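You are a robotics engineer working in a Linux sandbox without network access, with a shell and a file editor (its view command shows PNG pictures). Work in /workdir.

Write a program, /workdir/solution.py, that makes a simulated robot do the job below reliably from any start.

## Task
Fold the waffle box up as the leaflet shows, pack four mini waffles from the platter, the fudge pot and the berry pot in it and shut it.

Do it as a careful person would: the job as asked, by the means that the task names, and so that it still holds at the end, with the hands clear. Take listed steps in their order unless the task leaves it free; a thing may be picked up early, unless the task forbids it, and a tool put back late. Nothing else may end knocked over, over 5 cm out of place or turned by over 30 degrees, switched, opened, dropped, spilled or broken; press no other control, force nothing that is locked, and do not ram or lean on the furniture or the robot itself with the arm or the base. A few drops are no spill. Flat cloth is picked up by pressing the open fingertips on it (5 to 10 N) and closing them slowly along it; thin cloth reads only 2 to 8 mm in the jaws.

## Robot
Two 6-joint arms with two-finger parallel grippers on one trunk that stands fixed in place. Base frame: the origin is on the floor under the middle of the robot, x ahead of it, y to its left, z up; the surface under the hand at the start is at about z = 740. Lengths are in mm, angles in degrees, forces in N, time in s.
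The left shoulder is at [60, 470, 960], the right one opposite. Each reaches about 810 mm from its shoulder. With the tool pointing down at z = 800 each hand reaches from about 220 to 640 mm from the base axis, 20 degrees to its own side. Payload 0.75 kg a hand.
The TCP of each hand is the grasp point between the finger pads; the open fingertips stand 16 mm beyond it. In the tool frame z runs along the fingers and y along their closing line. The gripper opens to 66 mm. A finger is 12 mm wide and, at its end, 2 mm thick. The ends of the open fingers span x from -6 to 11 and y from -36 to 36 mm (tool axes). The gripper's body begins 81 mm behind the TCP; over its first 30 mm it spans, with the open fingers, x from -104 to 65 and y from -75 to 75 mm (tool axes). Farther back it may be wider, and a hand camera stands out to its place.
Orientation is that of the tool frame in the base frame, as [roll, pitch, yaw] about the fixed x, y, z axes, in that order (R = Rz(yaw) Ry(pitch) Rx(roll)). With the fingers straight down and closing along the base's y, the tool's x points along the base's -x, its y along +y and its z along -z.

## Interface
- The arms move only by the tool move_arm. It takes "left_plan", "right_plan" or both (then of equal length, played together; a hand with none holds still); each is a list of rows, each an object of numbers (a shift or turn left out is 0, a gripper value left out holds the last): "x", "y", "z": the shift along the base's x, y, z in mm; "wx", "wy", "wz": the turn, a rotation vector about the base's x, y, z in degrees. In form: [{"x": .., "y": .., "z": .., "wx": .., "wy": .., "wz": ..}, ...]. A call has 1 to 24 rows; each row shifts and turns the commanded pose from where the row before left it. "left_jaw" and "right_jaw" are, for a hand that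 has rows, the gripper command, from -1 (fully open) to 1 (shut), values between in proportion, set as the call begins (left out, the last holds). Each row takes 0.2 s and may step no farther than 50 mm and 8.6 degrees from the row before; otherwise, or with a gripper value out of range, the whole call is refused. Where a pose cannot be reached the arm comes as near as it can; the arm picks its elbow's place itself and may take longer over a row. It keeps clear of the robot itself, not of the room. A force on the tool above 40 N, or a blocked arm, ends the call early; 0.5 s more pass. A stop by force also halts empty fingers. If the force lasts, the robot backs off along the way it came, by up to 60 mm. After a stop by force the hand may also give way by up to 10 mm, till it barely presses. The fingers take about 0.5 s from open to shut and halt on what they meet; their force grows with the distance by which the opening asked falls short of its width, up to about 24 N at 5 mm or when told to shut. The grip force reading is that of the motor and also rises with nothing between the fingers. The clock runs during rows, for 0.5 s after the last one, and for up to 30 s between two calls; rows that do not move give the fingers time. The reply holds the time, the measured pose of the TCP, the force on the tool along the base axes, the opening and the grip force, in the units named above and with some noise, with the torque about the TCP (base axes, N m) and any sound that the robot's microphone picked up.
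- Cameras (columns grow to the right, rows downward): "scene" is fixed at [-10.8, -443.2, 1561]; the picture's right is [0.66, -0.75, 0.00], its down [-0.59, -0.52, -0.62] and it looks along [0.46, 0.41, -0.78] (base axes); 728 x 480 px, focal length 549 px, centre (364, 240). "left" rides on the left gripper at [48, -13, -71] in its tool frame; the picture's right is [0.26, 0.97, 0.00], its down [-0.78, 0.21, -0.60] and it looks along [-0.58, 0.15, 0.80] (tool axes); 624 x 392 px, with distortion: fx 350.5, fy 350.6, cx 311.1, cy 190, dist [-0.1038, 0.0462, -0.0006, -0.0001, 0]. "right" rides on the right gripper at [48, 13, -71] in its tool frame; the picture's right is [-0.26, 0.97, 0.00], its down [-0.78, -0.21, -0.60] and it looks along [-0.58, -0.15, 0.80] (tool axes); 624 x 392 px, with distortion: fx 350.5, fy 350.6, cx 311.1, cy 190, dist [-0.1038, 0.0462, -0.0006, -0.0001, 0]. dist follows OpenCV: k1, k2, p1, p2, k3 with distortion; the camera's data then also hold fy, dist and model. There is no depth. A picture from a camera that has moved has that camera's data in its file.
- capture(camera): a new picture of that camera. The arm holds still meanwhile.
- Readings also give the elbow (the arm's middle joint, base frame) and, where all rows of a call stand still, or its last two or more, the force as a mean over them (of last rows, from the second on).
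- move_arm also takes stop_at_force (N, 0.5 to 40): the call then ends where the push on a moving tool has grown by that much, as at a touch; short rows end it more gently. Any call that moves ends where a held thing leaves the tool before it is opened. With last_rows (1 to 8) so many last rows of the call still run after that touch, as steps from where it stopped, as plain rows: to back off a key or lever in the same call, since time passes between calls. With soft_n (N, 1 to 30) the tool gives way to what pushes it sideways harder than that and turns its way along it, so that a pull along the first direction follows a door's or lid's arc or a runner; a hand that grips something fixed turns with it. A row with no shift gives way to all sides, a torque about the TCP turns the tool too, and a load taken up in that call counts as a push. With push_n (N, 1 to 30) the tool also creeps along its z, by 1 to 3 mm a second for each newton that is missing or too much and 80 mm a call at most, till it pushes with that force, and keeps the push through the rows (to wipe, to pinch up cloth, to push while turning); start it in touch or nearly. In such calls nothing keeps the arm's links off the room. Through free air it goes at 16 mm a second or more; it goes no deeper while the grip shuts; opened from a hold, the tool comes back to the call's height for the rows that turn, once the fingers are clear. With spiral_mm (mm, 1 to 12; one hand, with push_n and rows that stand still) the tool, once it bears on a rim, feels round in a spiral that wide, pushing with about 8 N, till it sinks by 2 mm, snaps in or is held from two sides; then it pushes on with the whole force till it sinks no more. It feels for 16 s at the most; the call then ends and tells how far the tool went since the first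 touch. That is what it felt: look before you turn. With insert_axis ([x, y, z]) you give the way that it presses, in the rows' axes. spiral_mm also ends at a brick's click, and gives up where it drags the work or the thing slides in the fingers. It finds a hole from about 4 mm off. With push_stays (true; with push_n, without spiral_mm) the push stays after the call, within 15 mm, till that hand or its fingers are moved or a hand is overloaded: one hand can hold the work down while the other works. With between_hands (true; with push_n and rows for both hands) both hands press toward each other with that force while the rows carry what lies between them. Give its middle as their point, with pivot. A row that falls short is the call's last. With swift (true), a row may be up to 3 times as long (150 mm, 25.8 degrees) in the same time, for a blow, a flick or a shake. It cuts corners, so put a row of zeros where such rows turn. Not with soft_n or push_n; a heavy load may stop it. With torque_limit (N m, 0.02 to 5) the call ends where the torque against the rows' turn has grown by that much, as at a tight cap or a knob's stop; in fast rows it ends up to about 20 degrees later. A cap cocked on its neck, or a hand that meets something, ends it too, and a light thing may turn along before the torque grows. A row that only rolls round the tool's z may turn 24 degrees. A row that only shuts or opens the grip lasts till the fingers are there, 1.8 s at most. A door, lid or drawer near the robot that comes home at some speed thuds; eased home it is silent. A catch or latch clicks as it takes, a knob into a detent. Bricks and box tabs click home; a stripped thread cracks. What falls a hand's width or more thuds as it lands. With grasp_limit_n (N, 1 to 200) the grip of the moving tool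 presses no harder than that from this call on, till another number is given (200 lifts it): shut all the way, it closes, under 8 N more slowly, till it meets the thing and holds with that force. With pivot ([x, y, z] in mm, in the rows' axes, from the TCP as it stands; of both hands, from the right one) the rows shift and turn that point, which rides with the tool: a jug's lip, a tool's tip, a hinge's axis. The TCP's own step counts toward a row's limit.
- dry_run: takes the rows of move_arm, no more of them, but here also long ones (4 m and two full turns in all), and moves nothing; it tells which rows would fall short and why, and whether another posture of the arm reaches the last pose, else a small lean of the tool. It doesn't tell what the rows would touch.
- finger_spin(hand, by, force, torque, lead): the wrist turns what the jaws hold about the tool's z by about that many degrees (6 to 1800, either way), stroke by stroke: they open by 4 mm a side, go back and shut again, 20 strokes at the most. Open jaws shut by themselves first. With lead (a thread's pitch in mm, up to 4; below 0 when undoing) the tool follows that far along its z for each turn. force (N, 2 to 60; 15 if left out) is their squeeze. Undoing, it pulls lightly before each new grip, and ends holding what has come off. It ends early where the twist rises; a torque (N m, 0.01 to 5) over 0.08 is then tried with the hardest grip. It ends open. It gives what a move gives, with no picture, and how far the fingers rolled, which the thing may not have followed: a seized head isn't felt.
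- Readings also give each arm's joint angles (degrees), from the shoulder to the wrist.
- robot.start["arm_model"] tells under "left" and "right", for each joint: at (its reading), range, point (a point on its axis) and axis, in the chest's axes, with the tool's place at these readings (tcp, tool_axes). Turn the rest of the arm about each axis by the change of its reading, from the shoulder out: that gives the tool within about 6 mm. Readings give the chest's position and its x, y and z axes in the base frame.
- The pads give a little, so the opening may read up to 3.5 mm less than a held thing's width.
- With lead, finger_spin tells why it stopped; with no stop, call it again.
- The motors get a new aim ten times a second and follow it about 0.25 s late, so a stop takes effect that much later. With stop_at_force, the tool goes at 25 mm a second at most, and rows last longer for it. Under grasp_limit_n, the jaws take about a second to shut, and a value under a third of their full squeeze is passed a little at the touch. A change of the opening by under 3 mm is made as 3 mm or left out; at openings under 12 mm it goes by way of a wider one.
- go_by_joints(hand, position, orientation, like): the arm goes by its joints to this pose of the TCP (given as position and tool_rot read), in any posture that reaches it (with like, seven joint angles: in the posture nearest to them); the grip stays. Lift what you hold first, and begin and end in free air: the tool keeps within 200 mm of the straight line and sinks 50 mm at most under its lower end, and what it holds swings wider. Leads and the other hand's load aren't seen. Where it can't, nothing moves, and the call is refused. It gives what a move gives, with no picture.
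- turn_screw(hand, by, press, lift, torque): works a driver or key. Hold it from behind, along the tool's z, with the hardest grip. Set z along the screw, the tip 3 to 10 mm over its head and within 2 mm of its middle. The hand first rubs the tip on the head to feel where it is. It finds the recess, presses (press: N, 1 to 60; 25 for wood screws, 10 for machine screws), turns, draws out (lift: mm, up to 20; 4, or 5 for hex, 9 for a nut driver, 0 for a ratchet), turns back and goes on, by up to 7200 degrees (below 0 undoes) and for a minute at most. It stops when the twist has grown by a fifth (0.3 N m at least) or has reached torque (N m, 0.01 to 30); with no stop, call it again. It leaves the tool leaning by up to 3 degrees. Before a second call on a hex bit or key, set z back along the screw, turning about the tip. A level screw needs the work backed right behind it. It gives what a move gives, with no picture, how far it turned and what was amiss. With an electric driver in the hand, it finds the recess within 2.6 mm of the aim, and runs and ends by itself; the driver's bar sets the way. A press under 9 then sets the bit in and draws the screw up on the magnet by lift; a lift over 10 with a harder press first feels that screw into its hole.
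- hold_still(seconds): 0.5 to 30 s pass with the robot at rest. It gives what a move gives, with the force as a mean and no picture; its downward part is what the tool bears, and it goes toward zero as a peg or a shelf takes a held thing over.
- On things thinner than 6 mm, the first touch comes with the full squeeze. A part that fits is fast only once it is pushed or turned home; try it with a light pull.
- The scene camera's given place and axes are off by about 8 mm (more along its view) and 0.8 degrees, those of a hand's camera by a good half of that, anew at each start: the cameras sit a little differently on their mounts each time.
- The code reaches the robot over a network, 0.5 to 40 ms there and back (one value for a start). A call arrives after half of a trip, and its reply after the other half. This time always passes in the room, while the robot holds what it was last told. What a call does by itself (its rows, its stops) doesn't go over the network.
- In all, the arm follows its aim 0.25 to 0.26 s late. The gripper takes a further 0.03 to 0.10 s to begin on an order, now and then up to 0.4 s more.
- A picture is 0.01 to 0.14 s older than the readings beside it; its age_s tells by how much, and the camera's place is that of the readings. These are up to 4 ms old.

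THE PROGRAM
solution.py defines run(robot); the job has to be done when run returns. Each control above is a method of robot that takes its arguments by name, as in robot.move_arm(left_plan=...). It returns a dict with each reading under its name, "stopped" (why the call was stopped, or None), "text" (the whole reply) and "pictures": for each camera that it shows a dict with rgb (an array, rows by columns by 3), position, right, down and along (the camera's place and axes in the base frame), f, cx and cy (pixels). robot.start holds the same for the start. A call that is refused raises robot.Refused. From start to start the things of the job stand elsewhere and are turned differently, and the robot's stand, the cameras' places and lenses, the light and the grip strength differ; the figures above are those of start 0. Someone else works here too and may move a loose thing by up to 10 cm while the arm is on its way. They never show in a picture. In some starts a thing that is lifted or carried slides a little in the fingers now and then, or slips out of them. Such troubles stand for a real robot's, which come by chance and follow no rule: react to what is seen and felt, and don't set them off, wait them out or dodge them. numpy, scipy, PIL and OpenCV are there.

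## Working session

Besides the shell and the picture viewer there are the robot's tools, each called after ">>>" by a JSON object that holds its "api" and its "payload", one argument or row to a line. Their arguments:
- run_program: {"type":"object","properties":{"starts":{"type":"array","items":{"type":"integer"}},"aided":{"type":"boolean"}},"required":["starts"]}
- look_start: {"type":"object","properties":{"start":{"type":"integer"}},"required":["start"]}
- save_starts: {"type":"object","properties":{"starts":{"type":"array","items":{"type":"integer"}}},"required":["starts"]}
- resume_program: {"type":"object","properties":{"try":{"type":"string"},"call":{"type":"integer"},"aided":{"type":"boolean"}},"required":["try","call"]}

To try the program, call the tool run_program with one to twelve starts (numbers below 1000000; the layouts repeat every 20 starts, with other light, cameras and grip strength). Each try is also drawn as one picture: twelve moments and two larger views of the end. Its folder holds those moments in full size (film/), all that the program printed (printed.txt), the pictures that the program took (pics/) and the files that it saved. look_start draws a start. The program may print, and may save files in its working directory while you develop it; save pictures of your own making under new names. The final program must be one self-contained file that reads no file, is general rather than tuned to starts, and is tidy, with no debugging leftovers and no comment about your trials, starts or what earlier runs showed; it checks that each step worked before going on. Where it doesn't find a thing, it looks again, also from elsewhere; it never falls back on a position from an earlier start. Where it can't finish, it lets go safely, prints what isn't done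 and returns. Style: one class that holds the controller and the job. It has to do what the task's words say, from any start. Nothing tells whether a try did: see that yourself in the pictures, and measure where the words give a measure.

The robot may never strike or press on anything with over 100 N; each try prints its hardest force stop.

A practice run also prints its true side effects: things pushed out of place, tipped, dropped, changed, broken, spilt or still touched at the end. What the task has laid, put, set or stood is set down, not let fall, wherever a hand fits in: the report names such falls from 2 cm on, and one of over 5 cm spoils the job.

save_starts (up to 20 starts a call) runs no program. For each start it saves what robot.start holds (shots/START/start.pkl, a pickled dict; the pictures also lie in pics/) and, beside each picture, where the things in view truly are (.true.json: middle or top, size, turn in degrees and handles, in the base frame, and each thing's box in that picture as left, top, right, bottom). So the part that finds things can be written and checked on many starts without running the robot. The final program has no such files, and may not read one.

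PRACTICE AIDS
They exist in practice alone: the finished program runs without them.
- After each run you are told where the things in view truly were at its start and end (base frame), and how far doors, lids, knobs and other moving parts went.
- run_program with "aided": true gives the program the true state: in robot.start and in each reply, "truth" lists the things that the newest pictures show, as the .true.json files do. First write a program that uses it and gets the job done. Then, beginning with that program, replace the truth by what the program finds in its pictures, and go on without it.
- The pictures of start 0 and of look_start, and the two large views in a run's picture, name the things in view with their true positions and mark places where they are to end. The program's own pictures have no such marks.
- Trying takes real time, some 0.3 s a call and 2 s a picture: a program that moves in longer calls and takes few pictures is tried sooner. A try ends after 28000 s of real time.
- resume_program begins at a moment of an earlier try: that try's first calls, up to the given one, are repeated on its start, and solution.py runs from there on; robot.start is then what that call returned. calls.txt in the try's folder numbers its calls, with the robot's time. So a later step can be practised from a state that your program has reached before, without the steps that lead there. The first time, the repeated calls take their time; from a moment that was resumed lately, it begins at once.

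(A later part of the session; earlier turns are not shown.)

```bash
    # --------------------------------------------------------------------------- folding

    def pinch_up(self, hand, panel, hinge, out, length):
        """Give a flat panel a first crease, as it is too thin to be taken hold of.

        One fingertip presses the card down inside the hinge while the other one, squeezed
        against the panel's edge, lifts it."""
        flat, level = self.folds[panel] < 6, -2.6
        inside = min(9, 59.5 - length) if flat else 6
        tilt = 25 if flat else 38

        def pose(height, angle, gap):
            return pinch_pose(hinge, out, inside, height, angle, gap)

        self.move(hand, pose(9, level, OPEN), gap=OPEN)
        self.settle(hand)
        self.move(hand, pose(3, level, OPEN), speed=3)
        self.move(hand, push=-18 * Z, rows=4)
        span = inside + length * cos(self.folds[panel])
        self.move(hand, pose(3, level, span), gap=span - 8, grip=10 if flat else 14, rows=5)
        span = self.gap(hand)
        self.move(hand, *[pose(3, angle, span) for angle in steps(level, tilt, 8)], spin=2.5)
        if not flat:
            self.wait(8)
        span = min(OPEN, self.gap(hand) + 5)
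        self.move(hand, pose(3, tilt - 4, span), pose(3, tilt - 8, span), pose(4, tilt - 8, span),
                  gap=span, grip=FULL_GRIP, push=0 * Z, spin=4)
        self.move(hand, *[pose(7, angle, OPEN) for angle in np.linspace(tilt - 8, 0, 4)],
                  pose(45, 0, OPEN), gap=OPEN, spin=5)
        self.folds[panel] += 10
        self.look(hand, scans={panel: (0, 60)})

    def take_side(self, hinge, out, angle):
        """Close the upright jaws on a side that stands at `angle`, which sets it upright."""
        bite = 19

        def pose(span, gap):
            slope, radius = atan(bite, span), WALL - np.hypot(bite, span)
            return pinch_pose(hinge, out, HALF_CARD * sin(slope) - radius * cos(slope),
                              3 + radius * sin(slope), 0, gap)

        span = bite * cos(angle) / sin(angle)
        if span > 10:
            self.move(LEFT, backed(pose(span, OPEN), 45), backed(pose(span, OPEN), 5), gap=OPEN)
            self.settle(LEFT)
            self.move(LEFT, pose(span, span + 8), gap=span + 8, push=-3 * Z, rows=4)
            for span in np.linspace(span, 10.5, int(span / 7) + 1):
                self.move(LEFT, pose(span, span + 3), gap=span + 3, rows=2)
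        else:
            self.move(LEFT, backed(pose(span, span + 3), 45), gap=34)
            self.move(LEFT, pose(span, span + 3))
            self.settle(LEFT)
        self.move(LEFT, wall_pose(hinge, out, 90, WALL - bite), gap=SHUT, grip=FULL_GRIP, rows=3)
        self.clamp(LEFT)

    def fold_side(self, sx):
        """Crease a side, take it, and bend it so far in that it springs back to upright."""
        panel, out, hinge = f"{SIDES[sx]} side", sx * X, vec(sx * SIDE_HINGE, 70, 0)

        def pose(angle, radius=33):
            return wall_pose(hinge, out, angle, radius)

        self.approach(LEFT, pinch_pose(hinge, out, 6, 75, 0, OPEN), OPEN, {panel: (0, 95)})
        for _ in range(6):
            if self.folds[panel] < 29:
                self.pinch_up(LEFT, panel, hinge, out, WALL)
        for _ in range(3):
            if 29 <= self.folds[panel] < 84:
                self.take_side(hinge, out, self.folds[panel])
                self.carry(LEFT, pose(90), self.box, FOR_FRONT if sx > 0 else FOR_SIDES)
                self.move(LEFT, *map(pose, steps(90, 145, 7)), push=-5 * Z, spin=4)
                self.check_hold(LEFT)
                self.wait(30)
                self.move(LEFT, *map(pose, steps(145, 90, 7)), push=0 * Z, spin=5)
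                self.move(LEFT, gap=30, rows=3)
                self.move(LEFT, pose(90, 95), gap=OPEN)
                self.folds[panel] = 86
                self.look(LEFT, scans={panel: (20, 100)})
        if self.folds[panel] < 80:
            raise RuntimeError(f"the {panel} does not stand")

    def fold_ear(self, hand, sx, sy):
        """Take an ear from above and turn it so far in that it springs back to square."""
        panel = f"{SIDES[sx]} {ENDS[sy]} ear"

        def pose(angle, height=33):
            return ear_pose(sx, sy, angle, height)

        self.approach(hand, pose(-6, 100), 44, {panel: (-30, 95)})
        start = self.folds[panel]
        if start > 60:
            return
        self.move(hand, pose(start, 70), pose(start))
        self.settle(hand)
        self.clamp(hand)
        self.move(hand, *map(pose, steps(start, 147, 12)))
        self.check_hold(hand)
        self.wait(30)
        self.move(hand, *map(pose, steps(147, 88, 4)), spin=7)
        self.move(hand, gap=22, rows=3)
        self.move(hand, pose(88, 100))
        self.folds[panel] = 87

    def fold_sides(self):
        self.drag_blank(FOR_SIDES)
        for sx in SIDES:
            self.fold_side(sx)

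    def fold_front_ears(self):
        self.hold_floor()
        for sx in (1, -1):
            self.fold_ear(RIGHT, sx, -1)

    def raise_front(self):
        """Crease the top of the front wall, then lift the wall by the card beyond that crease."""
        hinge = -147.6 * Y

        def lifting(wall, top, tilt):
            return profile_pose(on_front_flap(wall, top, 32), 90 + tilt, -33)

        self.approach(RIGHT, pinch_pose(hinge, -Y, 6, 75, 0, OPEN), OPEN, {"wall top": (0, 60)})
        for _ in range(5):
            if self.folds["wall top"] < 20:
                self.pinch_up(RIGHT, "wall top", hinge, -Y, WALL_TOP + INNER_WALL)
        if self.folds["wall top"] < 16:
            raise RuntimeError("the inner wall does not lift off the table")
        self.move(RIGHT, *[profile_pose(vec(0, y, z), 90 + tilt, -33)
                           for y, z, tilt in ((-200, 60, 15), (-213, 45, 35), (-210, 14, 45))])
        self.move(RIGHT, profile_pose(vec(0, -185, 9), 135, -33), speed=8)
        for wall, top, tilt in ((0, 42, 45), (20, 44, 45), (45, 44, 45), (70, 44, 42),
                                (89, 44, 35), (90, 65, 30), (90, 85, 22), (90, 100, 15)):
            self.move(RIGHT, lifting(wall, top, tilt), speed=6,
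                      push=(1.5 if wall < 80 else 3.5) * heading(90 - wall - top))
        self.wait(15)
        self.move(RIGHT, *[lifting(wall, top, 30) for wall, top in ((85, 85), (75, 70), (60, 60), (45, 55))],
                  push=0 * Z, speed=8)
        self.move(RIGHT, profile_pose(vec(0, -75, 116), 115, 33), profile_pose(vec(0, -145, 116), 115, 33))
        self.folds.update({"front wall": 52, "wall top": 56, "inner wall": 11})
        self.look(RIGHT, scans={"front wall": (0, 90), "wall top": (20, 90)})

    def roll_inner_wall(self):
        """Roll the inner wall over the ears, squeeze it home and click its tabs into the floor."""
        def inner(place, tilt, gap):
            return profile_pose(place, 90 + tilt, gap / 2)

        def outer(y, z, gap):
            return profile_pose(vec(0, y, z), 90, -gap / 2)

        self.move(RIGHT, inner(vec(0, -145, 116), 25, OPEN), inner(vec(0, -140, 82), 25, OPEN), gap=OPEN)
        for wall, top in ((60, 55), (88, 65), (90, 92)):
            self.move(RIGHT, inner(on_front_flap(wall, top, 45), 25, OPEN), speed=6,
                      push=(1.5 if wall < 80 else 3) * heading(90 - wall - top))
        gap = 51
        self.move(RIGHT, inner(vec(0, -51, 52), 10, gap), gap=gap, rows=4, spin=4)
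        for dip in (12, 24, 36, 46, 55, 63, 69):
            place = vec(0, -89.9, 52.4) + (40 + dip / 30) * heading(-dip) + HALF_CARD * heading(90 - dip)
            self.move(RIGHT, inner(place, max(0, 10 - dip / 3), place[1] + 98.5), gap=gap,
                      push=-5 * Z, rows=3, spin=4)
            self.settle(RIGHT, 2, 1)
            gap = place[1] + 98.5
        self.move(RIGHT, outer(-98.5, 10, gap), gap=gap, rows=3)
        self.settle(RIGHT, 1.5, 2)
        self.sounds.clear()
        self.move(RIGHT, outer(-98.2, 10, 10), gap=SHUT, grip=FULL_GRIP, push=0 * Z, rows=3)
        self.move(RIGHT, rows=20)
        for grip in (12, 8, 5, 3, 2):
            self.move(RIGHT, gap=SHUT, grip=grip, rows=8)
        self.move(RIGHT, outer(-98.2, 8, 10), push=-8 * Z, rows=5)
        self.move(RIGHT, gap=33, rows=10)
        self.move(RIGHT, outer(-108, 20, 33), outer(-108, 80, 33), push=0 * Z, grip=FULL_GRIP)

        def on_top(height):
            return vec(0, -92, height), leaning(90, 0), vec(3.5, 0, 16)

        self.move(RIGHT, on_top(75), on_top(62), gap=OPEN)
        self.settle(RIGHT)
        self.move(RIGHT, on_top(57), speed=3)
        self.move(RIGHT, on_top(55), push=-15 * Z, rows=5)
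        self.lift_off(RIGHT, 45)
        if "click" not in self.sounds:
            raise RuntimeError("the tabs did not click")
        self.folds.update({"front wall": 89, "wall top": 90, "inner wall": 89})
        self.lift_off(LEFT, 90)

    def fold_back_ears(self):
        self.hold_tray()
        self.move(RIGHT, push=-12 * Z, rows=4)
        for sx in SIDES:
            self.fold_ear(LEFT, sx, 1)

    def raise_back_wall(self):
        """Tip the tray so that the flap comes off the table, and raise wall and lid by it."""
        self.swing(LEFT, profile_pose(vec(0, 380, 200), 60), gap=OPEN)
        self.move_tray(FOR_BACK)
        self.swing(LEFT, backed(flap_pose(11.5, 0, 14, 20), 80), gap=OPEN)
        self.move(RIGHT, push=0 * Z, rows=2)
        self.move(RIGHT, tray_pose(25, 15), frame=self.tray_frame, spin=2.5)
        self.move(LEFT, flap_pose(11.5, 0, 14, 20))
        self.settle(LEFT)
        self.clamp(LEFT)
        tilts = (10, 5, 0)
        self.follow({LEFT: [placed(flap_pose(rise, 0, tilt), self.box) for rise, tilt in zip((20, 28, 36), tilts)],
                     RIGHT: [placed(tray_pose(25, tilt), self.tray_frame) for tilt in tilts]}, spin=3)
        self.move(RIGHT, push=-10 * Z, rows=4)
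        self.move(LEFT, *[flap_pose(rise, 0) for rise in steps(36, 97, 8)], spin=5)
        self.check_hold(LEFT)
        self.wait(30)
        self.move(LEFT, *[flap_pose(rise, 0) for rise in steps(97, 40, 6)], spin=5)
        self.move(LEFT, gap=OPEN, rows=3)
        self.move(LEFT, backed(flap_pose(38, 0), 80))
        self.folds["back wall"] = 35
        self.look(LEFT, scans={"back wall": (0, 70), "lid": (-15, 15)})

    def lid_rise(self):
        """The slope of the line from the back hinge to the wings' middle."""
        wall = self.folds["back wall"]
        end = WALL * heading(wall) + 147 * heading(wall + self.folds["lid"])
        return atan(end[2], end[1])

    def fold_wing(self, sx):
        """Take a wing in the air and roll it so far in that it springs back to square."""
        panel = f"{SIDES[sx]} wing"
        self.approach(LEFT, backed(wing_pose(sx, self.lid_rise(), 0), 85), OPEN,
                      {"back wall": (10, 70), panel: (-20, 100)})
        rise, start = self.lid_rise(), self.folds[panel]
        held = min(rise, 33) if sx > 0 else rise
        self.move(LEFT, backed(wing_pose(sx, rise, start), 70), wing_pose(sx, rise, start))
        self.settle(LEFT)
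        self.clamp(LEFT)
        for low, high in ((start, 90), (90, 130), (130, 156)):
            self.move(LEFT, *[wing_pose(sx, held, fold) for fold in steps(low, high, 6)])
        self.check_hold(LEFT)
        self.wait(30)
        self.move(LEFT, *[wing_pose(sx, held, fold) for fold in steps(156, 92, 6)])
        self.move(LEFT, wing_pose(sx, rise, 92), gap=25, rows=3)
        self.move(LEFT, backed(wing_pose(sx, rise, 92), 80))
        self.folds[panel] = 89
        self.swing(LEFT, profile_pose(vec(0, 380, 260), 50), gap=OPEN)
        self.look(LEFT, scans={"back wall": (10, 70), panel: (0, 100), "flap": (-30, 30)})

    def fold_wings(self):
        self.fold_wing(-1)
        self.move_tray(FOR_FLAP)
        self.fold_wing(1)

    def fold_flap(self):
        rise, start = self.lid_rise(), self.folds["flap"]
        self.move(LEFT, backed(flap_pose(rise, start), 70), flap_pose(rise, start))
        self.settle(LEFT)
        self.clamp(LEFT)
        self.move(LEFT, *[flap_pose(45, fold) for fold in np.linspace(0, 105, 11)], spin=5)
        self.check_hold(LEFT)
        self.wait(15)
        self.move(LEFT, *[flap_pose(45, fold) for fold in steps(105, 62, 5)])
        self.move(LEFT, flap_pose(42, 62), gap=25, rows=3)
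        self.move(LEFT, backed(flap_pose(42, 62), 80))
        self.folds["flap"] = 61
        self.park(LEFT)
        self.look(scans={"back wall": (10, 70), "flap": (0, 90)})

E
cat > src/h_run.py <<'E'
    # --------------------------------------------------------------------------- the job

    def begin(self):
        for hand in HANDS:
            self.take_over(hand, self.joints_at(hand, PARKED[hand], BASE))

    def plan(self):
        return [("finding the blank", self.calibrate),
                ("folding the sides up", self.fold_sides),
                ("folding the front ears in", self.fold_front_ears),
                ("raising the front wall", self.raise_front),
                ("rolling the inner wall over", self.roll_inner_wall),
                ("folding the back ears in", self.fold_back_ears),
                ("raising the back wall", self.raise_back_wall),
                ("folding the wings in", self.fold_wings),
                ("folding the flap in", self.fold_flap)]

    def attempt(self, step):
        step()
        return True


E
python3 - <<'E'
s=open('/workdir/src/d_poses.py').read()
s=s.replace('''# Views that calibrate''','''PARKED = {LEFT: (vec(330, 400, 230), leaning(-15, 0), TIP),
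          RIGHT: (vec(330, -400, 230), leaning(15, 0), TIP)}

# Views that calibrate''')
open('/workdir/src/d_poses.py','w').write(s)
E
cat > dev/hooks.py <<'E'


# ======================================================================= development hooks
import pickle, os, traceback, zlib
np.set_printoptions(precision=1, suppress=True, linewidth=200)
TRUE_NAME = {'near side':'left side','far side':'right side','near front ear':'left front ear','far front ear':'right front ear','near back ear':'left back ear','far back ear':'right back ear','near wing':'left lid wing','far wing':'right lid wing','flap':'lid flap'}
SHORT = {'near side':'N','far side':'F','near front ear':'Nfe','far front ear':'Ffe','near back ear':'Nbe','far back ear':'Fbe','near wing':'Nw','far wing':'Fw','flap':'flap','front wall':'fw','wall top':'top','inner wall':'in','back wall':'bw','lid':'lid'}
class Spy:
    def __init__(c, robot): c._r=robot; c.n=0; c.Refused=robot.Refused; c.start=robot.start; c.truth={}; c.raw=None; c.t=0; c.things=[]
    def __getattr__(c, k):
        f=getattr(c._r,k)
        def g(**kw):
            c.n+=1
            try: r=f(**kw)
            except c.Refused as e: log('REFUSED',k,str(e)[:150]); raise
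            c.t=r.get('t',c.t)
            if k=='capture':
                c.raw=r['pictures'][kw['camera']]; c.things=r.get('truth') or []
                for t in c.things: c.truth[t['name'].replace('waffle box ','')]=t
            if r.get('stopped'): log(f'  #{c.n} STOP',r['stopped'][:95])
            if r.get('heard'): log(f'  #{c.n} HEARD',r['heard'])
            return r
        return g
def log(*a):
    with open('log.txt','a') as f: print(*a,file=f)
class Dev(WaffleBoxJob):
    def picture(self, name):
        p=super().picture(name); r=self.robot
        rec={k:v for k,v in vars(p).items() if k!='tone'}; rec.update(n=r.n,palette=self.palettes[name],gap=None if name==SCENE else self.gap(name),truth=r.things)
        self.shots.append(rec); return p
    def versus(self):
        T=self.robot.truth; b=T.get('waffle box'); out=''
        if b: out+='d(%.1f %.1f %.1f|%d)'%(*(self.box-[*b['centre'][:2],b['yaw']]),b['tilt'])
        for n,s in SHORT.items():
            t=T.get(TRUE_NAME.get(n,n),{}).get('now'); e=self.state[FOLD[n]]
            if t is not None and (abs(t-self.told.get(n,0))>2.5 or abs(t-e)>4): out+=f' {s}={t:.0f}/{e:.0f}'; self.told[n]=t
        return out
    def fit_box(self,*a):
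        r=super().fit_box(*a); self.fits.append('%d:%d'%r[1:]); return r
    def look(self,*hands,scans=None):
        self.robot.truth={}; self.shots=[]; self.fits=[]; before=(self.state.copy(),dict(self.folds))
        try: return super().look(*hands,scans=scans)
        finally:
            log(f'  #{self.robot.n} t{self.robot.t:.0f} look {"".join(h[0] for h in hands)} (%.0f %.0f %.0f)'%tuple(self.box),self.versus(),*self.fits)
            with open('looks.pkl','ab') as f: pickle.dump(dict(n=self.robot.n,shots=self.shots,before=before,scans=scans,state=self.state,truth=self.robot.truth),f)
    def peek(self,tag=''):
        self.robot.truth={}; self.robot.capture(camera=SCENE); T=self.robot.truth; b=T.get('waffle box')
        log(f'  #{self.robot.n} peek',tag,b and (b['centre'][:2],b['yaw'],b['tilt']),' '.join(f"{s}={T[TRUE_NAME.get(n,n)]['now']:.0f}" for n,s in SHORT.items() if abs(T.get(TRUE_NAME.get(n,n),{}).get('now',0))>2))
    def calibrate(self):
        self.shots=[]
        try: super().calibrate()
        finally:
            log('  cal',self.versus(),self.error(LEFT),self.error(RIGHT),self.state[ERRORS[SCENE]])
            pickle.dump(self.shots,open(f'cal{self.robot.n}.pkl','wb'))
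    def check_hold(self,hand,thickness=2):
        log(f'  #{self.robot.n} hold {hand[0]} gap',self.gap(hand),'lag',turn(-self.box[2]*Z)@self.lag(hand)); super().check_hold(hand,thickness)
    def mark(self,i):
        pickle.dump(({k:v for k,v in vars(self).items() if k not in('robot','shots','reply')},{k:v for k,v in self.reply.items() if k!='pictures'},self.robot.n),open(f'mark{i}.pkl','wb'))
def run(robot):
    job=Dev(Spy(robot)); job.told={}; job.shots=[]; first=0
    if RESUME:
        first=RESUME[1]; d,job.reply,job.robot.n=pickle.load(open(f'/workdir/runs/{RESUME[0]}/mark{first}.pkl','rb')); vars(job).update(d)
    else: job.begin()
    plan=job.plan()
    for i in range(first,min(len(plan),LAST+1)):
        job.mark(i); log(f'== {i} #{job.robot.n} t{job.robot.t:.0f}',plan[i][0])
        try:
            if not job.attempt(plan[i][1]): print('GAVE UP',i,plan[i][0]); log('GAVE UP'); break
        except Exception as e:
            log(traceback.format_exc()[-900:]); print('FAILED',i,plan[i][0],repr(e)); break
    else: job.mark(i+1); log(f'== {i+1} #{job.robot.n} end'); print('done')
    job.peek('end')
E
cat > dev/build.py <<'E'
"""build.py final | dev [LAST] [RUN STAGE]"""
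import sys,glob
a=sys.argv[1:]
src=''.join(open(f).read() for f in sorted(glob.glob('/workdir/src/[a-h]_*.py')))
if a[0]=='final': src+=open('/workdir/src/z_main.py').read()
else:
    res=(a[2],int(a[3])) if len(a)>2 else None
    src+=f'RESUME={res!r}; LAST={int(a[1]) if len(a)>1 else 99}\n'+open('/workdir/dev/hooks.py').read()
    if res:
        import pickle; print('resume call',pickle.load(open(f'/workdir/runs/{res[0]}/mark{res[1]}.pkl','rb'))[2])
compile(src,'solution.py','exec'); open('/workdir/solution.py','w').write(src); print(src.count('\n'),'lines')
E
python3 dev/build.py dev 1; cat > dev/u11.py <<'E'
from u9 import *
for h in HANDS:
    worst=np.array([999,0,999.])
    for b in BOXES:
        J=lambda p,f:(lambda pl,ax,t:joints_for(h,pl-ax@t,ax))(*placed(p,f))
        Q=[J(PARKED[h],BASE)]+[J(view_pose(h,y*Y,leaning(az-b[2],t,r),d),b) for y,az,t,r,d in VIEWS[h]]; Q.append(Q[0])
        for a,c in zip(Q,Q[1:]):
            for q in np.linspace(a,c,12):
                k=linkage(h,q); P=k.tcp+HULL@k.tool.T; worst=np.array([min(worst[0],P[:,2].min()),max(worst[1],P[:,0].max()),min(worst[2],k.tcp[0])])
    print(h,worst,Q[0])
E
sed -i 's/^    T={}$/    T={}/' dev/u9.py; cd dev; python3 u11.py
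```

```text
1271 lines
left [830.22 628.16 287.39] [ 14.54 -12.94 118.42  -0.    74.51  -0.46]
right [826.76 629.11 282.97] [ 14.54 -12.94 118.42   0.    74.51  -0.46]
```

```bash
cd /workdir; ls; ls src dev; wc -l src/* dev/hooks.py dev/build.py
```

```text
dev
marks
pics
runs
shots
solution.py
src
start0
dev:
__pycache__
boxmodel.py
build.py
cam.py
ctl.py
exp.py
fit.py
hooks.py
lib.py
mont.py
off.py
plot.py
reach.py
seq_front.py
t1.py
t10.py
t11.py
t12.py
t13.py
t14.py
t2.py
t3.py
t4.py
t5.py
t6.py
t7.py
t8.py
t9.py
u1.py
u10.py
u11.py
u2.py
u3.py
u4.py
u5.py
u6.py
u7.py
u8.py
u9.py

src:
a_base.py
b_box.py
d_poses.py
e_ctl.py
f_fold.py
h_run.py
  149 src/a_base.py
  283 src/b_box.py
  106 src/d_poses.py
  289 src/e_ctl.py
  349 src/f_fold.py
   22 src/h_run.py
   72 dev/hooks.py
   11 dev/build.py
 1281 total
```

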